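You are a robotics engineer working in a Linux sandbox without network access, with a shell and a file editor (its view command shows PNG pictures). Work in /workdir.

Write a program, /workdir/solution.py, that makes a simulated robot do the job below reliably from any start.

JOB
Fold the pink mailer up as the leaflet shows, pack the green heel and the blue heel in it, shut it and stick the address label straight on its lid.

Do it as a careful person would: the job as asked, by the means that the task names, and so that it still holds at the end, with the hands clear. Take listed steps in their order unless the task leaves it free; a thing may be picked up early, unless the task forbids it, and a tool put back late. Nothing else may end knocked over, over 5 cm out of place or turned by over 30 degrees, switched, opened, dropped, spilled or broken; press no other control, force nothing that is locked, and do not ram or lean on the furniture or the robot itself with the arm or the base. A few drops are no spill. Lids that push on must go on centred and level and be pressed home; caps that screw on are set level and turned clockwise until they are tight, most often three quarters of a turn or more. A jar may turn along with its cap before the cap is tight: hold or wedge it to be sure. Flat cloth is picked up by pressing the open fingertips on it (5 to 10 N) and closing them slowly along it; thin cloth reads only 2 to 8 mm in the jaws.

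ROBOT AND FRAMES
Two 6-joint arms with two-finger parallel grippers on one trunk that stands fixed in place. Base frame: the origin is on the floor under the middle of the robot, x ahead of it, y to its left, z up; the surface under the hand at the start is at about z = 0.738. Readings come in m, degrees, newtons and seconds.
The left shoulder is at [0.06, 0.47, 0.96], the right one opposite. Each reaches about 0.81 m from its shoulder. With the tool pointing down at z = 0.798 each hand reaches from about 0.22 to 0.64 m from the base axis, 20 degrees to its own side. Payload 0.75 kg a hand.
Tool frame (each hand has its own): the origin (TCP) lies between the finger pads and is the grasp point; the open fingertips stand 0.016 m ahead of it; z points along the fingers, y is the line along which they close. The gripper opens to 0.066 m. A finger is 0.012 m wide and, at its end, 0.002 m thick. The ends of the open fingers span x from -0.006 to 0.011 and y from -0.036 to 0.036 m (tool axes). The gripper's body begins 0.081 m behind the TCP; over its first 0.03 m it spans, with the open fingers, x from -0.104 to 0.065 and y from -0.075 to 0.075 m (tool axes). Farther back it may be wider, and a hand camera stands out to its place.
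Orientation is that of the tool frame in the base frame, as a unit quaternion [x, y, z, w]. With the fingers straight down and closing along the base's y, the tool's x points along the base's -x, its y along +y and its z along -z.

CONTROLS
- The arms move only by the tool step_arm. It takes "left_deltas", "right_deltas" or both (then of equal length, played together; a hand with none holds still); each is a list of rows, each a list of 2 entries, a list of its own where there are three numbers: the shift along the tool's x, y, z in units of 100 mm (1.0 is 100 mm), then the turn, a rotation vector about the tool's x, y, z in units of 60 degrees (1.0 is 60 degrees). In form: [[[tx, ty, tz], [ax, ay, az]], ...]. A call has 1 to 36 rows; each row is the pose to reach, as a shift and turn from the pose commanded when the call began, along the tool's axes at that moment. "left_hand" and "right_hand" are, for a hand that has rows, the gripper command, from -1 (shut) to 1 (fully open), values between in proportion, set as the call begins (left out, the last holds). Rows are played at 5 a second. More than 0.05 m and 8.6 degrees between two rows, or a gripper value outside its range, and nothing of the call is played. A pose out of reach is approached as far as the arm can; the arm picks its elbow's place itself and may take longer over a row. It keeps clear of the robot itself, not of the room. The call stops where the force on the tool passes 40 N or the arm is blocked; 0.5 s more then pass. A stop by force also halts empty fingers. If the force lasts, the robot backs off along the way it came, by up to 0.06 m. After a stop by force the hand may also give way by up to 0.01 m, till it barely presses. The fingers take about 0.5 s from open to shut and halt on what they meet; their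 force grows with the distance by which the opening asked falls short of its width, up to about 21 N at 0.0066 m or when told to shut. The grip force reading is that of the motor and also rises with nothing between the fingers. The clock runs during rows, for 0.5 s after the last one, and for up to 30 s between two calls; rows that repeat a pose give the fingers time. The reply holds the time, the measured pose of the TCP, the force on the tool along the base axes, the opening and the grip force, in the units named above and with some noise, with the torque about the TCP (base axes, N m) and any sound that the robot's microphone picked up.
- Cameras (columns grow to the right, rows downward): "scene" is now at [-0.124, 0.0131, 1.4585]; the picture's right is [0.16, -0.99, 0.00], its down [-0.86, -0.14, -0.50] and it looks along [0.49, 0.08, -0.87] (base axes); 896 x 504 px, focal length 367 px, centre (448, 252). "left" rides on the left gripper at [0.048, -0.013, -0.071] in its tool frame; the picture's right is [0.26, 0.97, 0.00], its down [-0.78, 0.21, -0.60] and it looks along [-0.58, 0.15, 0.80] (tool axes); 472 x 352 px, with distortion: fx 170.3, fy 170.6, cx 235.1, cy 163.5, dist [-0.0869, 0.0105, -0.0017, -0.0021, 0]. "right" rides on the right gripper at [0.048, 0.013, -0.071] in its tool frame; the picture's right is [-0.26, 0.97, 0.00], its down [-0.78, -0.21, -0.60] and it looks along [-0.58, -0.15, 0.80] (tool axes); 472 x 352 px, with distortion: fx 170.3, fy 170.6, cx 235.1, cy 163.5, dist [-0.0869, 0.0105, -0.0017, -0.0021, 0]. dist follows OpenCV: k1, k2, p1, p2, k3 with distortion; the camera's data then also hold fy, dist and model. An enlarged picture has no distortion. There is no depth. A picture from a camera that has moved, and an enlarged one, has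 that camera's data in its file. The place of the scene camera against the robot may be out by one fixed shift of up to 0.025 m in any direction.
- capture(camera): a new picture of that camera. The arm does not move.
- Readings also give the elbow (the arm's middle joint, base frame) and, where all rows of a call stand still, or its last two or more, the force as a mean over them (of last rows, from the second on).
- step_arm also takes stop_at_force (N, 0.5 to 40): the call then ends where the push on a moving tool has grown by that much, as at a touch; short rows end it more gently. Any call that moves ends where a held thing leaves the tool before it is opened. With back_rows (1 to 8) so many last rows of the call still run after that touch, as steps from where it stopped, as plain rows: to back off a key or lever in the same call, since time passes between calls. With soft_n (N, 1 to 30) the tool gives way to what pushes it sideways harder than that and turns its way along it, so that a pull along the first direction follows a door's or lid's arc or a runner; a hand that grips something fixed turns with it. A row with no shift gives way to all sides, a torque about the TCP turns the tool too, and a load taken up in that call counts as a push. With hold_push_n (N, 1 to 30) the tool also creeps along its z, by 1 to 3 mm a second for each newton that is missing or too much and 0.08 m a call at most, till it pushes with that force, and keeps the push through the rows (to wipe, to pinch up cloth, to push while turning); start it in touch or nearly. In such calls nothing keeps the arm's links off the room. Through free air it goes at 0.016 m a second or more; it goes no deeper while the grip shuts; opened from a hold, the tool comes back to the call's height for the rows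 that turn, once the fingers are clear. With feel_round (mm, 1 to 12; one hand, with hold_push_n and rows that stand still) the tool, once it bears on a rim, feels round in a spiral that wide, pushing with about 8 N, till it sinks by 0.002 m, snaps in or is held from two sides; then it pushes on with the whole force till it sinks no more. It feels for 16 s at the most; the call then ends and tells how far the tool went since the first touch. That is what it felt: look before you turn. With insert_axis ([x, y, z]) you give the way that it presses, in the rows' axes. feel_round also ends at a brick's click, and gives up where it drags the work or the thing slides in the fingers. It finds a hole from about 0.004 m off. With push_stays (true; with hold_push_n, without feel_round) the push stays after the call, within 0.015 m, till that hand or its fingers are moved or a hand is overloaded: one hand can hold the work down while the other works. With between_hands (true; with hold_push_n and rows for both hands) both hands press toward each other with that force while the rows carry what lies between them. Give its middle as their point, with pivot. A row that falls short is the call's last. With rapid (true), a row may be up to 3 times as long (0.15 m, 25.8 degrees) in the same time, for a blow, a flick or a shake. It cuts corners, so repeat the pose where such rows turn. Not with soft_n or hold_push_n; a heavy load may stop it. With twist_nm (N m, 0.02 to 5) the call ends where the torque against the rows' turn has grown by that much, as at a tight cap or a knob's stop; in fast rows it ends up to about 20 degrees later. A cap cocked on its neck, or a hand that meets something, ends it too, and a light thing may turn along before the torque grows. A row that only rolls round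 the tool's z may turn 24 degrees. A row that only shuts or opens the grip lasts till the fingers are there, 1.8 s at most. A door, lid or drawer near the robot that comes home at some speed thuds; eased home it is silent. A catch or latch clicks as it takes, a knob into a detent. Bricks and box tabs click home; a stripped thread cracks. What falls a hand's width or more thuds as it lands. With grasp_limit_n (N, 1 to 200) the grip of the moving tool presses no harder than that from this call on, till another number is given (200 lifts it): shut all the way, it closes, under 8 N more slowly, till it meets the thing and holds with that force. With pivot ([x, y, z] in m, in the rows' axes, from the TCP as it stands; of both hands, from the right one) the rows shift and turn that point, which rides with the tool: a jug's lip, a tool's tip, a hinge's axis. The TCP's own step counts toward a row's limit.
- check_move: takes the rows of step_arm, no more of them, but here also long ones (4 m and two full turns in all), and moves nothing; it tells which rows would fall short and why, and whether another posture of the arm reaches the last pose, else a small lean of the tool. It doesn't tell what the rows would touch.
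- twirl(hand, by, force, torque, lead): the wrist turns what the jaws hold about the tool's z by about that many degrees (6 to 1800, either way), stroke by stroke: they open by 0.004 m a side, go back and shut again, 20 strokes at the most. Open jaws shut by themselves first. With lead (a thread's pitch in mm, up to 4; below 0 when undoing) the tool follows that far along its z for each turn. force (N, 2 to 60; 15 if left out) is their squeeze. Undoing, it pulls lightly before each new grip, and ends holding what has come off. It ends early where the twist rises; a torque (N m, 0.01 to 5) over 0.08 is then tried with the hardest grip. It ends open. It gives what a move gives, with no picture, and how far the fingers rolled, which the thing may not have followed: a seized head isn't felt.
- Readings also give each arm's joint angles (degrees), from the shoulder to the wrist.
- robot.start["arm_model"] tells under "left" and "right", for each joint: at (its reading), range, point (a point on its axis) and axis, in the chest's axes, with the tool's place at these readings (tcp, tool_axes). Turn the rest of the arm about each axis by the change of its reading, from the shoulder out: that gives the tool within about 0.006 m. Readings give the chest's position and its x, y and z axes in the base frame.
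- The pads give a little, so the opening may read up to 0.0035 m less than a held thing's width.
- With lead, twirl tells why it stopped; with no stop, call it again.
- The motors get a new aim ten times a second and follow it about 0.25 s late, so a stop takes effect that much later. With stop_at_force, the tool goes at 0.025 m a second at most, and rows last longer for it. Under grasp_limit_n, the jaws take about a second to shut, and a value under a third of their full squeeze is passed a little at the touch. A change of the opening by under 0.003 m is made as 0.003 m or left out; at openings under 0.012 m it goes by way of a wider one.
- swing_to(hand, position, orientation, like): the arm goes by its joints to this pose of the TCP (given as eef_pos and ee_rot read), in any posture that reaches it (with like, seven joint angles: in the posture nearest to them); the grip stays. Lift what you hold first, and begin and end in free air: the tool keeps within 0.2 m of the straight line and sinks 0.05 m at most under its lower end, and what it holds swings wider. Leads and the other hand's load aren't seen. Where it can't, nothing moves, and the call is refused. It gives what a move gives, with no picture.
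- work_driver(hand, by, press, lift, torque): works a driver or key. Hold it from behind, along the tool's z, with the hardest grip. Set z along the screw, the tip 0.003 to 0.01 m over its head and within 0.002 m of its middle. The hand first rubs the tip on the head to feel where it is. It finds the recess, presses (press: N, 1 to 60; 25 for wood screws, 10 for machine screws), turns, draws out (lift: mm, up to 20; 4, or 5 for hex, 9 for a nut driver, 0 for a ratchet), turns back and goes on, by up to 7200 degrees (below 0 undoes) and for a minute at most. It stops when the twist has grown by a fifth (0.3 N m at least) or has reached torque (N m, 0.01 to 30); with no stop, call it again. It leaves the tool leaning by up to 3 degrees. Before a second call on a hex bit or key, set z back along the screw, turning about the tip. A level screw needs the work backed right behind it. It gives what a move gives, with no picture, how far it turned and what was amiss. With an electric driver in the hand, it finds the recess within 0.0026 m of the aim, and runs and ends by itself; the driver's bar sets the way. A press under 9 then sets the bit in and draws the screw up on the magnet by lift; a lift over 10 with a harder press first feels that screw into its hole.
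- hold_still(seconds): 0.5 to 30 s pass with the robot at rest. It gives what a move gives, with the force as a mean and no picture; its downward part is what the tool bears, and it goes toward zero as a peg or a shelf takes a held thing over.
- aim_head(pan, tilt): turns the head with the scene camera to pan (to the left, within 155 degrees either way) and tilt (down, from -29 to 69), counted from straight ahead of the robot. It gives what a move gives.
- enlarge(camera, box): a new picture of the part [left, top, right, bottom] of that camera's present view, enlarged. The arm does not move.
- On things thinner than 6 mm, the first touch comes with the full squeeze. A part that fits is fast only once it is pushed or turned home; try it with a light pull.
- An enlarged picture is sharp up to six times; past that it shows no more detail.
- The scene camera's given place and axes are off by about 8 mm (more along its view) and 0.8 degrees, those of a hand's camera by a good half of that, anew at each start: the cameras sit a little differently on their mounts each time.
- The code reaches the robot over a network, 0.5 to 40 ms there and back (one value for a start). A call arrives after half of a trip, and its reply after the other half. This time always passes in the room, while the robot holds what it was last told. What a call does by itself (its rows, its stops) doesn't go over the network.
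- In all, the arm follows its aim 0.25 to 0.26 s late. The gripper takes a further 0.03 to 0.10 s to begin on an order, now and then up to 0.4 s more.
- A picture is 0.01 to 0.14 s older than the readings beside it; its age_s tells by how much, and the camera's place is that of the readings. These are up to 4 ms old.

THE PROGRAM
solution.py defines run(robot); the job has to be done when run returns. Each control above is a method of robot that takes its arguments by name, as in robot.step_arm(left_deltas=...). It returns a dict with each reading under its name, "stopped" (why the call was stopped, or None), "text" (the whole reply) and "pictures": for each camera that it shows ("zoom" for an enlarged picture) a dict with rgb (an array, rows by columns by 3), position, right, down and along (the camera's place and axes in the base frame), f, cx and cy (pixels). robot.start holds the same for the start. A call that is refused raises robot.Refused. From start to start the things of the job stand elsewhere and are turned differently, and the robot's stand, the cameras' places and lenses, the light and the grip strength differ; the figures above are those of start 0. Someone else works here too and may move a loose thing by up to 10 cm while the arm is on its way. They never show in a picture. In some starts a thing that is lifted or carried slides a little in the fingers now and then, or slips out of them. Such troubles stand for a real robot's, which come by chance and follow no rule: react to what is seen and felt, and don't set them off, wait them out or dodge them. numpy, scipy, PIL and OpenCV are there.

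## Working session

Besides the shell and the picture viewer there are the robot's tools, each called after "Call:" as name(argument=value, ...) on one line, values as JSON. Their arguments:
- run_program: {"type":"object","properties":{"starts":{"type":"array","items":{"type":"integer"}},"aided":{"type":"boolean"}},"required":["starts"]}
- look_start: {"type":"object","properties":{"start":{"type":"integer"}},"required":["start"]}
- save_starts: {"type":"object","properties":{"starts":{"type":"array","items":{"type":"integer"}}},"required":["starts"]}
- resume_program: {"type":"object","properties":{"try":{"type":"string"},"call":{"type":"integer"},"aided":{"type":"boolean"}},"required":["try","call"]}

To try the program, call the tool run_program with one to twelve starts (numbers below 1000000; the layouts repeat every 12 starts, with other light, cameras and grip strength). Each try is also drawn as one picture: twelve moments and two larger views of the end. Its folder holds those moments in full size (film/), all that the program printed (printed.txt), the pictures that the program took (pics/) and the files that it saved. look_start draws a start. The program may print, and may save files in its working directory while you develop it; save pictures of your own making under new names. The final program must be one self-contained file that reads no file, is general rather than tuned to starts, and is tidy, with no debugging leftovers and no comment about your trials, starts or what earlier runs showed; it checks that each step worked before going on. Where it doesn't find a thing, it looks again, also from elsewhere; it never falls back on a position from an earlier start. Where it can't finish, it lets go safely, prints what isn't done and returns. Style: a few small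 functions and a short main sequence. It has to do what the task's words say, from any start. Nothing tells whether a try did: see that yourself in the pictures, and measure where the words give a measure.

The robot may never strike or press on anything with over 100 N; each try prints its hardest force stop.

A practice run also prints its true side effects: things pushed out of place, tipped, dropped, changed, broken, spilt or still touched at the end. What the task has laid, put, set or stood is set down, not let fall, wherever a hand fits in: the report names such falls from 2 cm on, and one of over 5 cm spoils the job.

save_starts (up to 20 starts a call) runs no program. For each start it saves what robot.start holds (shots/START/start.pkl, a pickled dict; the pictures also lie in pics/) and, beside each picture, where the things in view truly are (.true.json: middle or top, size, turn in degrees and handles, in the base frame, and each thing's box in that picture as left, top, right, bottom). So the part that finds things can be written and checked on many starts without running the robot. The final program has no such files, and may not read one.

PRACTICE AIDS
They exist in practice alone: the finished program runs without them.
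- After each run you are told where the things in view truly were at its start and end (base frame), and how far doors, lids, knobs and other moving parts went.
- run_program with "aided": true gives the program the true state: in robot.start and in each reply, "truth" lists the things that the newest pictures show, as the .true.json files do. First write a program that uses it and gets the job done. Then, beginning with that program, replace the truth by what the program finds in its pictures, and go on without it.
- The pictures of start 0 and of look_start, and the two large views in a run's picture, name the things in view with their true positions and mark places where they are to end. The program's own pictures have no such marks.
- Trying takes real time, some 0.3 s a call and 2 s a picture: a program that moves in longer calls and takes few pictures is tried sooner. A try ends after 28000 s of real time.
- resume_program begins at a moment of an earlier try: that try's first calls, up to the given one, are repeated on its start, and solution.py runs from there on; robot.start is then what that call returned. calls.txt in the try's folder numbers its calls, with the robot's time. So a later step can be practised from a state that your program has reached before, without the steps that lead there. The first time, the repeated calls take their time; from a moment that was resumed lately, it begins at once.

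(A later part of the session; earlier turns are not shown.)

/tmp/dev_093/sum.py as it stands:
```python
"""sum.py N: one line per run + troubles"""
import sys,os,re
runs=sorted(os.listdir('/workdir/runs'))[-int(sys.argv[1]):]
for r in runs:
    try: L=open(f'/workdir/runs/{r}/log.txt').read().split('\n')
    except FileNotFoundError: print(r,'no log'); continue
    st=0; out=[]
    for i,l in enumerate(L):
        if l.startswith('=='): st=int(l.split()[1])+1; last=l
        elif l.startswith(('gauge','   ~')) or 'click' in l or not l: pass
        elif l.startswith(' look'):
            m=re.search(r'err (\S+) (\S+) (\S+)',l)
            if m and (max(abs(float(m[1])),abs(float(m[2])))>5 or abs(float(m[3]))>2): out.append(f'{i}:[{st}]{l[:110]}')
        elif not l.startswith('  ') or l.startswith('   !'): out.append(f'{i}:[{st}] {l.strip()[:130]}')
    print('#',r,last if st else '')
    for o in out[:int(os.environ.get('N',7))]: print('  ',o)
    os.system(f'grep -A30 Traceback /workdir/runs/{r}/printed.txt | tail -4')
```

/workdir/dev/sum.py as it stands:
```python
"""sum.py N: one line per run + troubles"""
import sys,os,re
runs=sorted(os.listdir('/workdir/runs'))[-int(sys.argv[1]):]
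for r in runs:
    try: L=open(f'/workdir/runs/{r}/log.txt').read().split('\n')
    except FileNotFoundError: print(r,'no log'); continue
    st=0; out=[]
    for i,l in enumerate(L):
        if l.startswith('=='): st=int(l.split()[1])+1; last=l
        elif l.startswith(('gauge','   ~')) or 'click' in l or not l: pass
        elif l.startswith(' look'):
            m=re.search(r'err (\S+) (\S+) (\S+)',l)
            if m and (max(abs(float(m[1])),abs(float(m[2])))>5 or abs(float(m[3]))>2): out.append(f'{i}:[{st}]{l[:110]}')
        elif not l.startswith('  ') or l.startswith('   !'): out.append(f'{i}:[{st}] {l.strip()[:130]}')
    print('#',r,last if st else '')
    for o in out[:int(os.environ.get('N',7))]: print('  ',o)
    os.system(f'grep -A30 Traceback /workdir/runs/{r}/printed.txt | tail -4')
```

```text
truly, parts that move: pink mailer right inner wall turns from 90 (shut) to 0 (open) degrees: 0 at the start, 0 to 110.9 on the way, 91.5 at the end; pink mailer right wall top turns from 90 (shut) to 0 (open) degrees: 0 at the start, -0.4 to 99.2 on the way, 88.9 at the end; pink mailer right back ear turns from 90 (shut) to 0 (open) degrees: 0 at the start, -40.1 to 162.9 on the way, 89.5 at the end; pink mailer right outer wall turns from 90 (shut) to 0 (open) degrees: -0 at the start, -6.2 to 90.4 on the way, 89.6 at the end; pink mailer right lid wing turns from 90 (shut) to 0 (open) degrees: 0 at the start, 0 to 95.2 on the way, 87.8 at the end; pink mailer left lid wing turns from 90 (shut) to 0 (open) degrees: 0 at the start, 0 to 96.8 on the way, 89 at the end; pink mailer left back ear turns from 90 (shut) to 0 (open) degrees: 0 at the start, -40.1 to 163.6 on the way, 89.5 at the end; pink mailer right front ear turns from 90 (shut) to 0 (open) degrees: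 -0 at the start, -42.1 to 172 on the way, 89.5 at the end

start 63: the program ran to its end; ended at 1222 s after 668 calls; force stops 0; side effects: none; picture: runs/111_start63/film.png
truly, at the start (base frame, m): pink mailer middle [0.337, 0.037, 0.745], turned -104.0 degrees; green heel middle [0.36, 0.385, 0.753], turned -7.0 degrees; pink mailer inside top [0.341, 0.036, 0.747], turned -104.0 degrees; blue heel middle [0.531, 0.244, 0.753], turned 15.0 degrees; address label middle [0.428, -0.192, 0.819], turned -121.0 degrees; pink mailer left inner wall middle [0.383, 0.218, 0.745], turned to 0.0 degrees (shut 90.0, open 0.0); pink mailer left wall top middle [0.375, 0.185, 0.745], turned to 0.0 degrees (shut 90.0, open 0.0); pink mailer left outer wall middle [0.367, 0.153, 0.745], turned to -0.0 degrees (shut 90.0, open 0.0); pink mailer left back ear middle [0.445, 0.122, 0.745], turned to 0.0 degrees (shut 90.0, open 0.0); pink mailer left front ear middle [0.284, 0.163, 0.745], turned to -0.0 degrees (shut 90.0, open 0.0); pink mailer right outer wall middle [0.308, -0.078, 0.745], turned to -0.0 degrees (shut 90.0, open 0.0); pink mailer right wall top middle [0.3, -0.111, 0.745], turned to 0.0 degrees (shut 90.0, open 0.0); pink mailer right front ear middle [0.23, -0.048, 0.745], turned to -0.0 degrees (shut 90.0, open 0.0); pink mailer left lid wing middle [0.524, 0.092, 0.745], turned to 0.0 degrees (shut 90.0, open 0.0); pink mailer right inner wall middle [0.292, -0.143, 0.745], turned to 0.0 degrees (shut 90.0, open 0.0); pink mailer right back ear middle [0.391, -0.089, 0.745], turned to 0.0 degrees (shut 90.0, open 0.0)
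truly, at the end (base frame, m): pink mailer middle [0.413, 0.085, 0.745], turned -93.0 degrees; green heel middle [0.411, 0.057, 0.756], turned 178.0 degrees; pink mailer inside top [0.417, 0.085, 0.747], turned -93.0 degrees; blue heel middle [0.409, 0.116, 0.756], turned -2.0 degrees; address label middle [0.414, 0.072, 0.806], turned -93.0 degrees; pink mailer left wall top middle [0.418, 0.17, 0.806], turned to 89.3 degrees (shut 90.0, open 0.0); pink mailer right wall top middle [0.408, 0.0, 0.806], turned to 88.3 degrees (shut 90.0, open 0.0); pink mailer left outer wall middle [0.418, 0.173, 0.776], turned to 89.5 degrees (shut 90.0, open 0.0); pink mailer right front ear middle [0.378, 0.002, 0.775], turned to 89.5 degrees (shut 90.0, open 0.0); pink mailer left front ear middle [0.387, 0.172, 0.775], turned to 89.5 degrees (shut 90.0, open 0.0); pink mailer left lid wing middle [0.418, 0.162, 0.782], turned to 89.0 degrees (shut 90.0, open 0.0); pink mailer left inner wall middle [0.418, 0.166, 0.776], turned to 90.0 degrees (shut 90.0, open 0.0); pink mailer right outer wall middle [0.408, -0.003, 0.776], turned to 89.5 degrees (shut 90.0, open 0.0); pink mailer left back ear middle [0.447, 0.168, 0.774], turned to 89.5 degrees (shut 90.0, open 0.0); pink mailer right lid wing middle [0.41, 0.008, 0.782], turned to 89.0 degrees (shut 90.0, open 0.0); pink mailer right inner wall middle [0.408, 0.004, 0.777], turned to 91.0 degrees (shut 90.0, open 0.0)
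truly, parts that move: pink mailer left inner wall turns from 90 (shut) to 0 (open) degrees: 0 at the start, 0 to 103.9 on the way, 90 at the end; pink mailer left wall top turns from 90 (shut) to 0 (open) degrees: 0 at the start, -0.4 to 99.6 on the way, 89.3 at the end; pink mailer left outer wall turns from 90 (shut) to 0 (open) degrees: -0 at the start, -1.9 to 90.4 on the way, 89.5 at the end; pink mailer left back ear turns from 90 (shut) to 0 (open) degrees: 0 at the start, -36.2 to 160 on the way, 89.5 at the end; pink mailer left front ear turns from 90 (shut) to 0 (open) degrees: -0 at the start, -37.7 to 172 on the way, 89.5 at the end; pink mailer right outer wall turns from 90 (shut) to 0 (open) degrees: -0 at the start, -30.7 to 90.4 on the way, 89.5 at the end; pink mailer right wall top turns from 90 (shut) to 0 (open) degrees: 0 at the start, -0.1 to 98.4 on the way, 88.3 at the end; pink mailer right front ear turns from 90 (shut) to 0 (open) degrees: -0 at the start, -37.7 to 172 on the way, 89.5 at the end

start 64: the program ran to its end; ended at 1162 s after 663 calls; force stops 1, the hardest at 40 N; side effects: none; picture: runs/111_start64/film.png
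truly, at the start (base frame, m): pink mailer middle [0.317, 0.14, 0.74], turned -85.0 degrees; green heel middle [0.278, 0.424, 0.748], turned -126.0 degrees; pink mailer inside top [0.321, 0.14, 0.741], turned -85.0 degrees; blue heel middle [0.441, 0.366, 0.748], turned -170.0 degrees; address label middle [0.427, -0.138, 0.814], turned -90.0 degrees; pink mailer right outer wall middle [0.328, 0.022, 0.74], turned to -0.0 degrees (shut 90.0, open 0.0); pink mailer right front ear middle [0.244, 0.025, 0.74], turned to -0.0 degrees (shut 90.0, open 0.0); pink mailer right wall top middle [0.331, -0.012, 0.74], turned to 0.0 degrees (shut 90.0, open 0.0); pink mailer right inner wall middle [0.334, -0.045, 0.74], turned to 0.0 degrees (shut 90.0, open 0.0); pink mailer right back ear middle [0.41, 0.039, 0.74], turned to 0.0 degrees (shut 90.0, open 0.0); pink mailer front wall middle [0.234, 0.133, 0.74], turned to 0.0 degrees (shut 90.0, open 0.0); pink mailer left inner wall middle [0.301, 0.326, 0.74], turned to 0.0 degrees (shut 90.0, open 0.0); pink mailer back wall middle [0.402, 0.147, 0.74], turned to -0.0 degrees (shut 90.0, open 0.0); pink mailer left wall top middle [0.304, 0.292, 0.74], turned to 0.0 degrees (shut 90.0, open 0.0); pink mailer left outer wall middle [0.307, 0.259, 0.74], turned to -0.0 degrees (shut 90.0, open 0.0); pink mailer left back ear middle [0.391, 0.256, 0.74], turned to 0.0 degrees (shut 90.0, open 0.0)
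truly, at the end (base frame, m): pink mailer middle [0.421, 0.072, 0.74], turned -89.0 degrees; green heel middle [0.412, 0.044, 0.751], turned -178.0 degrees; pink mailer inside top [0.425, 0.072, 0.741], turned -89.0 degrees; blue heel middle [0.411, 0.105, 0.751], turned 3.0 degrees; address label middle [0.42, 0.058, 0.801], turned -90.0 degrees; pink mailer left wall top middle [0.419, 0.157, 0.801], turned to 89.2 degrees (shut 90.0, open 0.0); pink mailer right wall top middle [0.422, -0.013, 0.801], turned to 89.6 degrees (shut 90.0, open 0.0); pink mailer right front ear middle [0.392, -0.013, 0.769], turned to 89.5 degrees (shut 90.0, open 0.0); label feeder middle [0.473, -0.139, 0.776], turned -88.0 degrees; pink mailer left outer wall middle [0.419, 0.161, 0.771], turned to 89.5 degrees (shut 90.0, open 0.0); pink mailer right outer wall middle [0.422, -0.016, 0.771], turned to 89.6 degrees (shut 90.0, open 0.0); pink mailer left lid wing middle [0.42, 0.15, 0.776], turned to 89.0 degrees (shut 90.0, open 0.0); pink mailer left inner wall middle [0.419, 0.154, 0.771], turned to 90.1 degrees (shut 90.0, open 0.0); pink mailer left front ear middle [0.388, 0.157, 0.769], turned to 89.5 degrees (shut 90.0, open 0.0); pink mailer left back ear middle [0.449, 0.158, 0.769], turned to 89.5 degrees (shut 90.0, open 0.0); pink mailer right lid wing middle [0.423, -0.006, 0.776], turned to 87.9 degrees (shut 90.0, open 0.0)
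truly, parts that move: pink mailer right outer wall turns from 90 (shut) to 0 (open) degrees: -0 at the start, -0.6 to 90.4 on the way, 89.6 at the end; pink mailer right front ear turns from 90 (shut) to 0 (open) degrees: -0 at the start, -42.3 to 172 on the way, 89.5 at the end; pink mailer right wall top turns from 90 (shut) to 0 (open) degrees: 0 at the start, -0.4 to 99.1 on the way, 89.6 at the end; pink mailer right inner wall turns from 90 (shut) to 0 (open) degrees: 0 at the start, 0 to 110.9 on the way, 90.8 at the end; pink mailer right back ear turns from 90 (shut) to 0 (open) degrees: 0 at the start, -44.2 to 159.2 on the way, 89.5 at the end; pink mailer front wall turns from 90 (shut) to 0 (open) degrees: 0 at the start, 0 to 152.9 on the way, 89.4 at the end; pink mailer left inner wall turns from 90 (shut) to 0 (open) degrees: 0 at the start, 0 to 109.1 on the way, 90.1 at the end; pink mailer back wall turns from 90 (shut) to 0 (open) degrees: -0 at the start, -0 to 153.3 on the way, 91 at the end

start 65: the program ran to its end; ended at 1115 s after 645 calls; force stops 0; side effects: none; picture: runs/111_start65/film.png
truly, at the start (base frame, m): pink mailer middle [0.318, 0.194, 0.74], turned -78.0 degrees; green heel middle [0.323, 0.47, 0.748], turned -149.0 degrees; pink mailer inside top [0.322, 0.195, 0.741], turned -78.0 degrees; blue heel middle [0.469, 0.424, 0.748], turned -29.0 degrees; address label middle [0.445, -0.222, 0.814], turned -82.0 degrees; pink mailer right front ear middle [0.259, 0.07, 0.74], turned to -0.0 degrees (shut 90.0, open 0.0); pink mailer right wall top middle [0.349, 0.044, 0.74], turned to 0.0 degrees (shut 90.0, open 0.0); pink mailer right outer wall middle [0.343, 0.077, 0.74], turned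 to -0.0 degrees (shut 90.0, open 0.0); pink mailer right inner wall middle [0.356, 0.012, 0.74], turned to 0.0 degrees (shut 90.0, open 0.0); pink mailer right back ear middle [0.422, 0.104, 0.74], turned to 0.0 degrees (shut 90.0, open 0.0); pink mailer front wall middle [0.236, 0.177, 0.74], turned to 0.0 degrees (shut 90.0, open 0.0); pink mailer left inner wall middle [0.28, 0.376, 0.74], turned to 0.0 degrees (shut 90.0, open 0.0); pink mailer left wall top middle [0.287, 0.343, 0.74], turned to 0.0 degrees (shut 90.0, open 0.0); pink mailer left outer wall middle [0.294, 0.31, 0.74], turned to -0.0 degrees (shut 90.0, open 0.0); pink mailer left back ear middle [0.377, 0.317, 0.74], turned to 0.0 degrees (shut 90.0, open 0.0); pink mailer back wall middle [0.401, 0.211, 0.74], turned to -0.0 degrees (shut 90.0, open 0.0)
truly, at the end (base frame, m): pink mailer middle [0.415, 0.078, 0.74], turned -97.0 degrees; green heel middle [0.41, 0.053, 0.751], turned 176.0 degrees; pink mailer inside top [0.419, 0.077, 0.741], turned -97.0 degrees; blue heel middle [0.411, 0.113, 0.751], turned 174.0 degrees; address label middle [0.416, 0.063, 0.8], turned -97.0 degrees; pink mailer left wall top middle [0.425, 0.163, 0.801], turned to 88.4 degrees (shut 90.0, open 0.0); pink mailer right wall top middle [0.404, -0.007, 0.801], turned to 87.9 degrees (shut 90.0, open 0.0); pink mailer left outer wall middle [0.425, 0.166, 0.771], turned to 89.5 degrees (shut 90.0, open 0.0); pink mailer right front ear middle [0.374, -0.003, 0.769], turned to 89.5 degrees (shut 90.0, open 0.0); pink mailer left front ear middle [0.394, 0.166, 0.769], turned to 89.5 degrees (shut 90.0, open 0.0); pink mailer left lid wing middle [0.425, 0.155, 0.776], turned to 89.0 degrees (shut 90.0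, open 0.0); pink mailer left inner wall middle [0.424, 0.159, 0.771], turned to 90.9 degrees (shut 90.0, open 0.0); pink mailer right outer wall middle [0.404, -0.01, 0.771], turned to 89.6 degrees (shut 90.0, open 0.0); pink mailer right inner wall middle [0.405, -0.003, 0.771], turned to 92.5 degrees (shut 90.0, open 0.0); pink mailer right lid wing middle [0.406, 0.001, 0.776], turned to 87.8 degrees (shut 90.0, open 0.0); pink mailer left back ear middle [0.454, 0.159, 0.768], turned to 89.5 degrees (shut 90.0, open 0.0)
truly, parts that move: pink mailer right front ear turns from 90 (shut) to 0 (open) degrees: -0 at the start, -31.2 to 172 on the way, 89.5 at the end; pink mailer right wall top turns from 90 (shut) to 0 (open) degrees: 0 at the start, -0.1 to 98.7 on the way, 87.9 at the end; pink mailer right outer wall turns from 90 (shut) to 0 (open) degrees: -0 at the start, -33 to 90.4 on the way, 89.6 at the end; pink mailer right inner wall turns from 90 (shut) to 0 (open) degrees: 0 at the start, -1.4 to 110.7 on the way, 92.5 at the end; pink mailer right back ear turns from 90 (shut) to 0 (open) degrees: 0 at the start, -35.7 to 162.5 on the way, 89.5 at the end; pink mailer front wall turns from 90 (shut) to 0 (open) degrees: 0 at the start, 0 to 150.1 on the way, 89.4 at the end; pink mailer left inner wall turns from 90 (shut) to 0 (open) degrees: 0 at the start, 0 to 111.4 on the way, 90.9 at the end; pink mailer left wall top turns from 90 (shut) to 0 (open) degrees: 0 at the start, -0.3 to 99.6 on the way, 88.4 at the end

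start 66: the program ran to its end; ended at 1156 s after 646 calls; force stops 0; side effects: none; picture: runs/111_start66/film.png
truly, at the start (base frame, m): pink mailer middle [0.338, 0.098, 0.74], turned -59.0 degrees; green heel middle [0.276, 0.383, 0.748], turned 11.0 degrees; pink mailer inside top [0.342, 0.1, 0.741], turned -59.0 degrees; blue heel middle [0.436, 0.388, 0.748], turned 112.0 degrees; address label middle [0.458, -0.162, 0.814], turned -107.0 degrees; pink mailer right front ear middle [0.323, -0.038, 0.74], turned to -0.0 degrees (shut 90.0, open 0.0); pink mailer front wall middle [0.266, 0.055, 0.74], turned to 0.0 degrees (shut 90.0, open 0.0); pink mailer right outer wall middle [0.4, -0.004, 0.74], turned to -0.0 degrees (shut 90.0, open 0.0); pink mailer right wall top middle [0.417, -0.033, 0.74], turned to 0.0 degrees (shut 90.0, open 0.0); pink mailer right inner wall middle [0.434, -0.061, 0.74], turned to 0.0 degrees (shut 90.0, open 0.0); pink mailer left front ear middle [0.211, 0.148, 0.74], turned to -0.0 degrees (shut 90.0, open 0.0); pink mailer right back ear middle [0.465, 0.048, 0.74], turned to 0.0 degrees (shut 90.0, open 0.0); pink mailer back wall middle [0.411, 0.142, 0.74], turned to -0.0 degrees (shut 90.0, open 0.0); pink mailer left lid wing middle [0.431, 0.27, 0.74], turned to 0.0 degrees (shut 90.0, open 0.0); pink mailer left back ear middle [0.353, 0.234, 0.74], turned to 0.0 degrees (shut 90.0, open 0.0); pink mailer left inner wall middle [0.242, 0.258, 0.74], turned to 0.0 degrees (shut 90.0, open 0.0)
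truly, at the end (base frame, m): pink mailer middle [0.414, 0.078, 0.74], turned -91.0 degrees; green heel middle [0.407, 0.05, 0.751], turned 2.0 degrees; pink mailer inside top [0.418, 0.078, 0.741], turned -91.0 degrees; blue heel middle [0.408, 0.112, 0.751], turned 2.0 degrees; address label middle [0.417, 0.062, 0.8], turned -91.0 degrees; pink mailer left wall top middle [0.416, 0.163, 0.801], turned to 89.7 degrees (shut 90.0, open 0.0); pink mailer right wall top middle [0.412, -0.007, 0.801], turned to 87.8 degrees (shut 90.0, open 0.0); pink mailer right front ear middle [0.382, -0.007, 0.769], turned to 89.5 degrees (shut 90.0, open 0.0); pink mailer left outer wall middle [0.416, 0.166, 0.771], turned to 89.5 degrees (shut 90.0, open 0.0); pink mailer right outer wall middle [0.412, -0.011, 0.771], turned to 89.5 degrees (shut 90.0, open 0.0); pink mailer left lid wing middle [0.417, 0.155, 0.776], turned to 89.0 degrees (shut 90.0, open 0.0); pink mailer left front ear middle [0.385, 0.163, 0.769], turned to 89.5 degrees (shut 90.0, open 0.0); pink mailer left inner wall middle [0.416, 0.159, 0.771], turned to 89.6 degrees (shut 90.0, open 0.0); pink mailer right lid wing middle [0.413, 0.0, 0.776], turned to 88.9 degrees (shut 90.0, open 0.0); pink mailer right inner wall middle [0.412, -0.004, 0.771], turned to 91.6 degrees (shut 90.0, open 0.0); pink mailer left back ear middle [0.445, 0.162, 0.769], turned to 89.5 degrees (shut 90.0, open 0.0)
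truly, parts that move: pink mailer right front ear turns from 90 (shut) to 0 (open) degrees: -0 at the start, -36.1 to 172 on the way, 89.5 at the end; pink mailer front wall turns from 90 (shut) to 0 (open) degrees: 0 at the start, 0 to 151.2 on the way, 89.4 at the end; pink mailer right outer wall turns from 90 (shut) to 0 (open) degrees: -0 at the start, -0.6 to 90.5 on the way, 89.5 at the end; pink mailer right wall top turns from 90 (shut) to 0 (open) degrees: 0 at the start, -0.4 to 98.5 on the way, 87.8 at the end; pink mailer right inner wall turns from 90 (shut) to 0 (open) degrees: 0 at the start, 0 to 110.9 on the way, 91.6 at the end; pink mailer left front ear turns from 90 (shut) to 0 (open) degrees: -0 at the start, -36.1 to 172 on the way, 89.5 at the end; pink mailer right back ear turns from 90 (shut) to 0 (open) degrees: 0 at the start, -45.2 to 158.7 on the way, 89.5 at the end; pink mailer back wall turns from 90 (shut) to 0 (open) degrees: -0 at the start, -0 to 153.6 on the way, 91 at the end

start 67: the program ran to its end; ended at 1144 s after 646 calls; force stops 0; side effects: none; picture: runs/111_start67/film.png
truly, at the start (base frame, m): pink mailer middle [0.235, 0.121, 0.735], turned -78.0 degrees; green heel middle [0.437, 0.334, 0.743], turned 168.0 degrees; pink mailer inside top [0.239, 0.121, 0.737], turned -78.0 degrees; blue heel middle [0.333, 0.338, 0.743], turned -107.0 degrees; address label middle [0.353, -0.206, 0.809], turned -87.0 degrees; pink mailer right outer wall middle [0.261, 0.004, 0.735], turned to -0.0 degrees (shut 90.0, open 0.0); pink mailer right back ear middle [0.34, 0.032, 0.735], turned to 0.0 degrees (shut 90.0, open 0.0); pink mailer right wall top middle [0.268, -0.029, 0.735],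 turned to 0.0 degrees (shut 90.0, open 0.0); pink mailer right inner wall middle [0.275, -0.061, 0.735], turned to 0.0 degrees (shut 90.0, open 0.0); pink mailer back wall middle [0.318, 0.139, 0.735], turned to -0.0 degrees (shut 90.0, open 0.0); pink mailer right front ear middle [0.177, -0.003, 0.735], turned to -0.0 degrees (shut 90.0, open 0.0); pink mailer right lid wing middle [0.42, 0.059, 0.735], turned to 0.0 degrees (shut 90.0, open 0.0); pink mailer front wall middle [0.153, 0.103, 0.735], turned to -0.0 degrees (shut 90.0, open 0.0); pink mailer lid middle [0.399, 0.156, 0.735], turned to -0.0 degrees (shut 90.0, open 0.0); pink mailer left back ear middle [0.293, 0.244, 0.735], turned to 0.0 degrees (shut 90.0, open 0.0); pink mailer left outer wall middle [0.21, 0.237, 0.735], turned to -0.0 degrees (shut 90.0, open 0.0)
truly, at the end (base frame, m): green heel middle [0.4, 0.06, 0.746], turned -1.0 degrees; pink mailer inside top [0.415, 0.086, 0.737], turned -92.0 degrees; blue heel middle [0.406, 0.119, 0.746], turned 179.0 degrees; address label middle [0.409, 0.072, 0.796], turned -92.0 degrees; pink mailer left wall top middle [0.414, 0.171, 0.797], turned to 87.2 degrees (shut 90.0, open 0.0); label feeder middle [0.401, -0.203, 0.771], turned -87.0 degrees; pink mailer right wall top middle [0.407, 0.001, 0.796], turned to 88.3 degrees (shut 90.0, open 0.0); pink mailer right front ear middle [0.377, 0.002, 0.765], turned to 89.5 degrees (shut 90.0, open 0.0); pink mailer left outer wall middle [0.414, 0.174, 0.766], turned to 89.5 degrees (shut 90.0, open 0.0); pink mailer left front ear middle [0.384, 0.172, 0.765], turned to 89.5 degrees (shut 90.0, open 0.0); pink mailer left lid wing middle [0.415, 0.163, 0.772], turned to 89.0 degrees (shut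 90.0, open 0.0); pink mailer left inner wall middle [0.414, 0.167, 0.767], turned to 92.1 degrees (shut 90.0, open 0.0); pink mailer right outer wall middle [0.407, -0.003, 0.766], turned to 89.6 degrees (shut 90.0, open 0.0); pink mailer right lid wing middle [0.409, 0.008, 0.772], turned to 87.8 degrees (shut 90.0, open 0.0); pink mailer right inner wall middle [0.408, 0.004, 0.767], turned to 92.1 degrees (shut 90.0, open 0.0); pink mailer left back ear middle [0.444, 0.17, 0.764], turned to 89.5 degrees (shut 90.0, open 0.0)
truly, parts that move: pink mailer right outer wall turns from 90 (shut) to 0 (open) degrees: -0 at the start, -29.7 to 90.5 on the way, 89.6 at the end; pink mailer right back ear turns from 90 (shut) to 0 (open) degrees: 0 at the start, -34.5 to 162.3 on the way, 89.5 at the end; pink mailer right wall top turns from 90 (shut) to 0 (open) degrees: 0 at the start, -0.1 to 98.8 on the way, 88.3 at the end; pink mailer right inner wall turns from 90 (shut) to 0 (open) degrees: 0 at the start, -0.4 to 110.5 on the way, 92.1 at the end; pink mailer back wall turns from 90 (shut) to 0 (open) degrees: -0 at the start, -0 to 150.4 on the way, 91 at the end; pink mailer right front ear turns from 90 (shut) to 0 (open) degrees: -0 at the start, -30.4 to 172 on the way, 89.5 at the end; pink mailer right lid wing turns from 90 (shut) to 0 (open) degrees: 0 at the start, 0 to 95.1 on the way, 87.8 at the end; pink mailer front wall turns from 90 (shut) to 0 (open) degrees: -0 at the start, -0 to 149.9 on the way, 89.4 at the end

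start 68: the program ran to its end; ended at 1049 s after 592 calls; force stops 0; side effects: none; picture: runs/111_start68/film.png
truly, at the start (base frame, m): pink mailer middle [0.306, 0.218, 0.738], turned -85.0 degrees; green heel middle [0.341, 0.497, 0.746], turned -90.0 degrees; pink mailer inside top [0.31, 0.218, 0.739], turned -85.0 degrees; blue heel middle [0.249, 0.503, 0.746], turned -23.0 degrees; address label middle [0.41, -0.137, 0.812], turned -108.0 degrees; pink mailer right inner wall middle [0.323, 0.033, 0.738], turned to 0.0 degrees (shut 90.0, open 0.0); pink mailer right wall top middle [0.32, 0.066, 0.738], turned to 0.0 degrees (shut 90.0, open 0.0); pink mailer right outer wall middle [0.317, 0.099, 0.738], turned to -0.0 degrees (shut 90.0, open 0.0); pink mailer right front ear middle [0.233, 0.102, 0.738], turned to -0.0 degrees (shut 90.0, open 0.0); pink mailer right back ear middle [0.399, 0.117, 0.738], turned to 0.0 degrees (shut 90.0, open 0.0); pink mailer left inner wall middle [0.289, 0.403, 0.738], turned to 0.0 degrees (shut 90.0, open 0.0); pink mailer front wall middle [0.222, 0.21, 0.738], turned to 0.0 degrees (shut 90.0, open 0.0); pink mailer left wall top middle [0.292, 0.37, 0.738], turned to 0.0 degrees (shut 90.0, open 0.0); pink mailer left outer wall middle [0.295, 0.336, 0.738], turned to -0.0 degrees (shut 90.0, open 0.0); pink mailer back wall middle [0.39, 0.226, 0.738], turned to -0.0 degrees (shut 90.0, open 0.0); pink mailer left back ear middle [0.379, 0.334, 0.738], turned to 0.0 degrees (shut 90.0, open 0.0)
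truly, at the end (base frame, m): pink mailer middle [0.414, 0.082, 0.738], turned -93.0 degrees; green heel middle [0.405, 0.057, 0.749], turned 177.0 degrees; pink mailer inside top [0.418, 0.082, 0.739], turned -93.0 degrees; blue heel middle [0.411, 0.115, 0.749], turned 178.0 degrees; address label middle [0.415, 0.069, 0.798], turned -93.0 degrees; pink mailer left wall top middle [0.418, 0.167, 0.799], turned to 92.1 degrees (shut 90.0, open 0.0); pink mailer right wall top middle [0.41, -0.003, 0.799], turned to 88.8 degrees (shut 90.0, open 0.0); label feeder middle [0.455, -0.152, 0.774], turned -108.0 degrees; pink mailer right front ear middle [0.38, -0.001, 0.767], turned to 89.5 degrees (shut 90.0, open 0.0); pink mailer left outer wall middle [0.418, 0.171, 0.768], turned to 89.6 degrees (shut 90.0, open 0.0); pink mailer right outer wall middle [0.41, -0.006, 0.768], turned to 89.6 degrees (shut 90.0, open 0.0); pink mailer left front ear middle [0.387, 0.169, 0.767], turned to 89.5 degrees (shut 90.0, open 0.0); pink mailer left lid wing middle [0.418, 0.159, 0.774], turned to 89.0 degrees (shut 90.0, open 0.0); pink mailer left inner wall middle [0.418, 0.164, 0.768], turned to 87.3 degrees (shut 90.0, open 0.0); pink mailer right lid wing middle [0.412, 0.004, 0.774], turned to 87.9 degrees (shut 90.0, open 0.0); pink mailer right inner wall middle [0.41, 0.0, 0.769], turned to 91.5 degrees (shut 90.0, open 0.0)
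truly, parts that move: pink mailer right inner wall turns from 90 (shut) to 0 (open) degrees: 0 at the start, 0 to 110.8 on the way, 91.5 at the end; pink mailer right wall top turns from 90 (shut) to 0 (open) degrees: 0 at the start, -0.4 to 97.9 on the way, 88.8 at the end; pink mailer right outer wall turns from 90 (shut) to 0 (open) degrees: -0 at the start, -2.5 to 90.5 on the way, 89.6 at the end; pink mailer right front ear turns from 90 (shut) to 0 (open) degrees: -0 at the start, -39 to 172 on the way, 89.5 at the end; pink mailer right back ear turns from 90 (shut) to 0 (open) degrees: 0 at the start, -37.3 to 158.5 on the way, 89.5 at the end; pink mailer left inner wall turns from 90 (shut) to 0 (open) degrees: 0 at the start, 0 to 111.3 on the way, 87.3 at the end; pink mailer front wall turns from 90 (shut) to 0 (open) degrees: 0 at the start, 0 to 152.2 on the way, 89.4 at the end; pink mailer left wall top turns from 90 (shut) to 0 (open) degrees: 0 at the start, -0.4 to 99.7 on the way, 92.1 at the end

start 69: the program ran to its end; ended at 1178 s after 665 calls; force stops 0; side effects: none; picture: runs/111_start69/film.png
truly, at the start (base frame, m): pink mailer middle [0.273, 0.096, 0.748], turned -54.0 degrees; green heel middle [0.328, 0.494, 0.756], turned 84.0 degrees; pink mailer inside top [0.276, 0.098, 0.749], turned -54.0 degrees; blue heel middle [0.386, 0.374, 0.756], turned 122.0 degrees; address label middle [0.488, -0.182, 0.822], turned -100.0 degrees; pink mailer right outer wall middle [0.343, -0.001, 0.748], turned to -0.0 degrees (shut 90.0, open 0.0); pink mailer right wall top middle [0.363, -0.028, 0.748], turned to 0.0 degrees (shut 90.0, open 0.0); pink mailer right back ear middle [0.404, 0.056, 0.748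], turned to 0.0 degrees (shut 90.0, open 0.0); pink mailer right inner wall middle [0.382, -0.055, 0.748], turned to 0.0 degrees (shut 90.0, open 0.0); pink mailer right front ear middle [0.27, -0.041, 0.748], turned to -0.0 degrees (shut 90.0, open 0.0); pink mailer back wall middle [0.341, 0.145, 0.748], turned to -0.0 degrees (shut 90.0, open 0.0); pink mailer right lid wing middle [0.467, 0.114, 0.748], turned to 0.0 degrees (shut 90.0, open 0.0); pink mailer front wall middle [0.205, 0.046, 0.748], turned to 0.0 degrees (shut 90.0, open 0.0); pink mailer lid middle [0.408, 0.194, 0.748], turned to -0.0 degrees (shut 90.0, open 0.0); pink mailer left back ear middle [0.276, 0.232, 0.748], turned to 0.0 degrees (shut 90.0, open 0.0); pink mailer left outer wall middle [0.203, 0.192, 0.748], turned to -0.0 degrees (shut 90.0, open 0.0)
truly, at the end (base frame, m): pink mailer middle [0.408, 0.087, 0.748], turned -93.0 degrees; green heel middle [0.402, 0.06, 0.759], turned 0.0 degrees; pink mailer inside top [0.412, 0.086, 0.749], turned -93.0 degrees; blue heel middle [0.408, 0.121, 0.759], turned -180.0 degrees; address label middle [0.411, 0.07, 0.808], turned -93.0 degrees; pink mailer left wall top middle [0.412, 0.172, 0.809], turned to 89.4 degrees (shut 90.0, open 0.0); pink mailer right wall top middle [0.404, 0.002, 0.809], turned to 88.2 degrees (shut 90.0, open 0.0); pink mailer left outer wall middle [0.412, 0.175, 0.779], turned to 89.5 degrees (shut 90.0, open 0.0); pink mailer left lid wing middle [0.412, 0.164, 0.784], turned to 89.0 degrees (shut 90.0, open 0.0); pink mailer left front ear middle [0.381, 0.173, 0.777], turned to 89.5 degrees (shut 90.0, open 0.0); pink mailer left inner wall middle [0.411, 0.168, 0.779], turned to 90.0 degrees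 (shut 90.0, open 0.0); pink mailer right front ear middle [0.374, 0.003, 0.777], turned to 89.5 degrees (shut 90.0, open 0.0); pink mailer left back ear middle [0.441, 0.17, 0.776], turned to 89.5 degrees (shut 90.0, open 0.0); pink mailer right outer wall middle [0.404, -0.002, 0.779], turned to 89.6 degrees (shut 90.0, open 0.0); pink mailer right inner wall middle [0.404, 0.005, 0.779], turned to 91.3 degrees (shut 90.0, open 0.0); pink mailer right lid wing middle [0.406, 0.009, 0.784], turned to 88.8 degrees (shut 90.0, open 0.0)
truly, parts that move: pink mailer right outer wall turns from 90 (shut) to 0 (open) degrees: -0 at the start, -5 to 90.5 on the way, 89.6 at the end; pink mailer right wall top turns from 90 (shut) to 0 (open) degrees: 0 at the start, -0.4 to 98.6 on the way, 88.2 at the end; pink mailer right back ear turns from 90 (shut) to 0 (open) degrees: 0 at the start, -42.4 to 158 on the way, 89.5 at the end; pink mailer right inner wall turns from 90 (shut) to 0 (open) degrees: 0 at the start, 0 to 111.1 on the way, 91.3 at the end; pink mailer right front ear turns from 90 (shut) to 0 (open) degrees: -0 at the start, -37.3 to 172 on the way, 89.5 at the end; pink mailer back wall turns from 90 (shut) to 0 (open) degrees: -0 at the start, -0 to 152.8 on the way, 91 at the end; pink mailer right lid wing turns from 90 (shut) to 0 (open) degrees: 0 at the start, -0.3 to 95.5 on the way, 88.8 at the end; pink mailer front wall turns from 90 (shut) to 0 (open) degrees: 0 at the start, 0 to 151.7 on the way, 89.4 at the end

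start 70: the program ran to its end; ended at 1118 s after 631 calls; force stops 0; side effects: none; picture: runs/111_start70/film.png
truly, at the start (base frame, m): pink mailer middle [0.302, 0.197, 0.744], turned -91.0 degrees; green heel middle [0.371, 0.496, 0.752], turned 30.0 degrees; pink mailer inside top [0.306, 0.197, 0.746], turned -91.0 degrees; blue heel middle [0.416, 0.33, 0.754], turned 69.0 degrees; address label middle [0.493, -0.153, 0.818], turned -60.0 degrees; pink mailer right inner wall middle [0.298, 0.011, 0.744], turned to 0.0 degrees (shut 90.0, open 0.0); pink mailer right wall top middle [0.299, 0.044, 0.744], turned to 0.0 degrees (shut 90.0, open 0.0); pink mailer right outer wall middle [0.299, 0.078, 0.744], turned to -0.0 degrees (shut 90.0, open 0.0); pink mailer right front ear middle [0.216, 0.09, 0.744], turned to -0.0 degrees (shut 90.0, open 0.0); pink mailer right back ear middle [0.383, 0.087, 0.744], turned to 0.0 degrees (shut 90.0, open 0.0); pink mailer left inner wall middle [0.305, 0.383, 0.744], turned to 0.0 degrees (shut 90.0, open 0.0); pink mailer front wall middle [0.217, 0.199, 0.744], turned to -0.0 degrees (shut 90.0, open 0.0); pink mailer left wall top middle [0.305, 0.35, 0.744], turned to -0.0 degrees (shut 90.0, open 0.0); pink mailer right lid wing middle [0.468, 0.094, 0.744], turned to 0.0 degrees (shut 90.0, open 0.0); pink mailer back wall middle [0.386, 0.195, 0.744], turned to -0.0 degrees (shut 90.0, open 0.0); pink mailer left outer wall middle [0.304, 0.316, 0.744], turned to -0.0 degrees (shut 90.0, open 0.0)
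truly, at the end (base frame, m): pink mailer middle [0.416, 0.075, 0.744], turned -92.0 degrees; green heel middle [0.407, 0.047, 0.755], turned -179.0 degrees; pink mailer inside top [0.42, 0.075, 0.746], turned -92.0 degrees; blue heel middle [0.406, 0.107, 0.755], turned -1.0 degrees; address label middle [0.416, 0.062, 0.805], turned -92.0 degrees; pink mailer left wall top middle [0.418, 0.161, 0.805], turned to 88.3 degrees (shut 90.0, open 0.0); pink mailer right wall top middle [0.414, -0.01, 0.805], turned to 88.0 degrees (shut 90.0, open 0.0); pink mailer right front ear middle [0.383, -0.009, 0.773], turned to 89.5 degrees (shut 90.0, open 0.0); pink mailer left outer wall middle [0.418, 0.164, 0.775], turned to 89.5 degrees (shut 90.0, open 0.0); pink mailer left lid wing middle [0.419, 0.153, 0.78], turned to 89.0 degrees (shut 90.0, open 0.0); pink mailer right outer wall middle [0.414, -0.013, 0.775], turned to 89.6 degrees (shut 90.0, open 0.0); pink mailer left front ear middle [0.388, 0.161, 0.773], turned to 89.5 degrees (shut 90.0, open 0.0); pink mailer left inner wall middle [0.418, 0.157, 0.775], turned to 91.0 degrees (shut 90.0, open 0.0); pink mailer left back ear middle [0.448, 0.16, 0.773], turned to 89.5 degrees (shut 90.0, open 0.0); pink mailer right lid wing middle [0.415, -0.002, 0.78], turned to 87.9 degrees (shut 90.0, open 0.0); pink mailer right inner wall middle [0.414, -0.006, 0.775], turned to 92.3 degrees (shut 90.0, open 0.0)
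truly, parts that move: pink mailer right inner wall turns from 90 (shut) to 0 (open) degrees: 0 at the start, 0 to 110.6 on the way, 92.3 at the end; pink mailer right wall top turns from 90 (shut) to 0 (open) degrees: 0 at the start, -0.5 to 94.9 on the way, 88 at the end; pink mailer right outer wall turns from 90 (shut) to 0 (open) degrees: -0 at the start, -10 to 90.5 on the way, 89.6 at the end; pink mailer right front ear turns from 90 (shut) to 0 (open) degrees: -0 at the start, -38.3 to 172 on the way, 89.5 at the end; pink mailer right back ear turns from 90 (shut) to 0 (open) degrees: 0 at the start, -32.7 to 158.5 on the way, 89.5 at the end; pink mailer left inner wall turns from 90 (shut) to 0 (open) degrees: 0 at the start, 0 to 107.9 on the way, 91 at the end; pink mailer front wall turns from 90 (shut) to 0 (open) degrees: -0 at the start, -0 to 151.9 on the way, 89.4 at the end; pink mailer left wall top turns from 90 (shut) to 0 (open) degrees: -0 at the start, -0.4 to 99.7 on the way, 88.3 at the end

start 71: the program ran to its end; ended at 1112 s after 612 calls; force stops 0; side effects: none; picture: runs/111_start71/film.png
truly, at the start (base frame, m): pink mailer middle [0.337, 0.186, 0.733], turned -118.0 degrees; green heel middle [0.36, 0.471, 0.741], turned 0.0 degrees; pink mailer inside top [0.34, 0.184, 0.735], turned -118.0 degrees; blue heel middle [0.436, 0.503, 0.741], turned 100.0 degrees; address label middle [0.438, -0.143, 0.807], turned -79.0 degrees; pink mailer right wall top middle [0.264, 0.052, 0.733], turned to 0.0 degrees (shut 90.0, open 0.0); pink mailer right outer wall middle [0.28, 0.081, 0.733], turned to -0.0 degrees (shut 90.0, open 0.0); pink mailer right inner wall middle [0.249, 0.022, 0.733],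 turned to 0.0 degrees (shut 90.0, open 0.0); pink mailer right back ear middle [0.358, 0.051, 0.733], turned to 0.0 degrees (shut 90.0, open 0.0); pink mailer right front ear middle [0.212, 0.13, 0.733], turned to -0.0 degrees (shut 90.0, open 0.0); pink mailer back wall middle [0.411, 0.146, 0.733], turned to -0.0 degrees (shut 90.0, open 0.0); pink mailer right lid wing middle [0.437, 0.019, 0.733], turned to 0.0 degrees (shut 90.0, open 0.0); pink mailer front wall middle [0.262, 0.226, 0.733], turned to 0.0 degrees (shut 90.0, open 0.0); pink mailer left front ear middle [0.315, 0.321, 0.733], turned to -0.0 degrees (shut 90.0, open 0.0); pink mailer left inner wall middle [0.425, 0.35, 0.733], turned to 0.0 degrees (shut 90.0, open 0.0); pink mailer left wall top middle [0.409, 0.321, 0.733], turned to 0.0 degrees (shut 90.0, open 0.0)
truly, at the end (base frame, m): pink mailer middle [0.412, 0.076, 0.733], turned -94.0 degrees; green heel middle [0.407, 0.049, 0.744], turned 178.0 degrees; pink mailer inside top [0.416, 0.075, 0.735], turned -94.0 degrees; blue heel middle [0.41, 0.108, 0.744], turned -2.0 degrees; address label middle [0.412, 0.062, 0.794], turned -94.0 degrees; pink mailer left wall top middle [0.417, 0.161, 0.794], turned to 92.5 degrees (shut 90.0, open 0.0); pink mailer right wall top middle [0.406, -0.009, 0.794], turned to 89.3 degrees (shut 90.0, open 0.0); pink mailer right front ear middle [0.376, -0.007, 0.763], turned to 89.5 degrees (shut 90.0, open 0.0); pink mailer left outer wall middle [0.417, 0.164, 0.764], turned to 89.6 degrees (shut 90.0, open 0.0); pink mailer right outer wall middle [0.406, -0.013, 0.764], turned to 89.6 degrees (shut 90.0, open 0.0); pink mailer left front ear middle [0.387, 0.163, 0.763], turned to 89.5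 degrees (shut 90.0, open 0.0); pink mailer left lid wing middle [0.418, 0.153, 0.77], turned to 89.0 degrees (shut 90.0, open 0.0); pink mailer left inner wall middle [0.417, 0.157, 0.764], turned to 86.8 degrees (shut 90.0, open 0.0); pink mailer right lid wing middle [0.408, -0.002, 0.77], turned to 87.9 degrees (shut 90.0, open 0.0); pink mailer right inner wall middle [0.406, -0.006, 0.764], turned to 91.1 degrees (shut 90.0, open 0.0); pink mailer left back ear middle [0.447, 0.159, 0.762], turned to 89.5 degrees (shut 90.0, open 0.0)
truly, parts that move: pink mailer right wall top turns from 90 (shut) to 0 (open) degrees: 0 at the start, -0.4 to 99 on the way, 89.3 at the end; pink mailer right outer wall turns from 90 (shut) to 0 (open) degrees: -0 at the start, -5.5 to 90.5 on the way, 89.6 at the end; pink mailer right inner wall turns from 90 (shut) to 0 (open) degrees: 0 at the start, 0 to 110.9 on the way, 91.1 at the end; pink mailer right back ear turns from 90 (shut) to 0 (open) degrees: 0 at the start, -48.6 to 160.5 on the way, 89.5 at the end; pink mailer right front ear turns from 90 (shut) to 0 (open) degrees: -0 at the start, -46.2 to 172 on the way, 89.5 at the end; pink mailer back wall turns from 90 (shut) to 0 (open) degrees: -0 at the start, -0 to 154.7 on the way, 91 at the end; pink mailer right lid wing turns from 90 (shut) to 0 (open) degrees: 0 at the start, 0 to 95.8 on the way, 87.9 at the end; pink mailer front wall turns from 90 (shut) to 0 (open) degrees: 0 at the start, 0 to 153.8 on the way, 89.4 at the end
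```

```bash
cd /workdir/dev; python3 sum.py 12 | grep -v "AGAIN x 2 crease"
```

```text
# 111_start60 == 20 stick the label on ok, call 670, t 1188
   93:[13] ! stopped in row 4 (right hand): the held thing left the tool; the commanded pose is now the measured one
   113:[14] ! stopped in row 4 (left hand): the held thing left the tool; the commanded pose is now the measured one
# 111_start61 == 20 stick the label on ok, call 678, t 1178
   91:[13] ! stopped in row 4 (right hand): the held thing left the tool; the commanded pose is now the measured one
# 111_start62 == 20 stick the label on ok, call 651, t 1172
# 111_start63 == 20 stick the label on ok, call 668, t 1222
   95:[13] ! stopped in row 4 (right hand): the held thing left the tool; the commanded pose is now the measured one
# 111_start64 == 20 stick the label on ok, call 663, t 1162
   21:[4] ! stopped in row 1 (right hand): the force on the tool passed its limit at 40 N (the readings are from after the stop); the comman
   22:[4] Trouble: stopped in row 1 (right hand): the force on the tool passed its limit at 40 N (the readings are from after the stop); the
   36:[4] AGAIN x 2 lift the tuck flap
   95:[13] ! stopped in row 4 (right hand): the held thing left the tool; the commanded pose is now the measured one
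# 111_start65 == 20 stick the label on ok, call 645, t 1114
   90:[13] ! stopped in row 4 (right hand): the held thing left the tool; the commanded pose is now the measured one
   109:[14] ! stopped in row 4 (left hand): the held thing left the tool; the commanded pose is now the measured one
# 111_start66 == 20 stick the label on ok, call 646, t 1156
   94:[13] ! stopped in row 4 (right hand): the held thing left the tool; the commanded pose is now the measured one
# 111_start67 == 20 stick the label on ok, call 646, t 1144
   92:[13] ! stopped in row 4 (right hand): the held thing left the tool; the commanded pose is now the measured one
# 111_start68 == 20 stick the label on ok, call 592, t 1048
   99:[14] ! stopped in row 3 (left hand): the held thing left the tool; the commanded pose is now the measured one
# 111_start69 == 20 stick the label on ok, call 665, t 1177
   93:[13] ! stopped in row 4 (right hand): the held thing left the tool; the commanded pose is now the measured one
   113:[14] ! stopped in row 4 (left hand): the held thing left the tool; the commanded pose is now the measured one
# 111_start70 == 20 stick the label on ok, call 631, t 1118
# 111_start71 == 20 stick the label on ok, call 612, t 1111
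```

```bash
cd /workdir/dev; cat final.py; python3 final.py; wc /workdir/solution.py; awk 'length>120' /workdir/solution.py | wc -l
```

```text
"""Builds the tidy ../solution.py from the parts."""
import glob, os, re, ast
os.chdir(os.path.dirname(os.path.abspath(__file__)))
s=''.join(open(f).read() for f in sorted(glob.glob('p[0-9]*_*.py'),key=lambda f:f.split('_')[0].ljust(4,'0')))
s=re.sub(r'^ *(rig\.(mark|shot)\(|self\.trace\(|patches\.misfits).*\n','',s,flags=re.M)
for a,b in [("    def trace(self, plans, reply):\n        pass\n\n",""),("rig.track(","track("),(" {deg(q).round()}'","'"),
  ("        self.reply = reply\n",""),("robot.start.get('pictures', {})","robot.start['pictures']"),
  ("        self.reply = self.robot.enlarge(camera=camera, box=[int(b) for b in box])\n        return View(self.reply['pictures']['zoom'])","        return View(self.robot.enlarge(camera=camera, box=[int(b) for b in box])['pictures']['zoom'])")]:
    assert a in s,a
    s=s.replace(a,b)
ast.parse(s); assert not re.search(r'truth|\.mark|\.reply\b',s)
names=re.findall(r'def (\w+)',s)+re.findall(r'^([A-Z_]+) =',s,re.M)
print('unused:',[n for n in names if len(re.findall(rf'\b{n}\b',s))<2],'lines',s.count('\n'),'longest',max(map(len,s.split('\n'))))
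open('../solution.py','w').write(s)
unused: ['__call__'] lines 1642 longest 140
 1642  9597 70703 /workdir/solution.py
30
```

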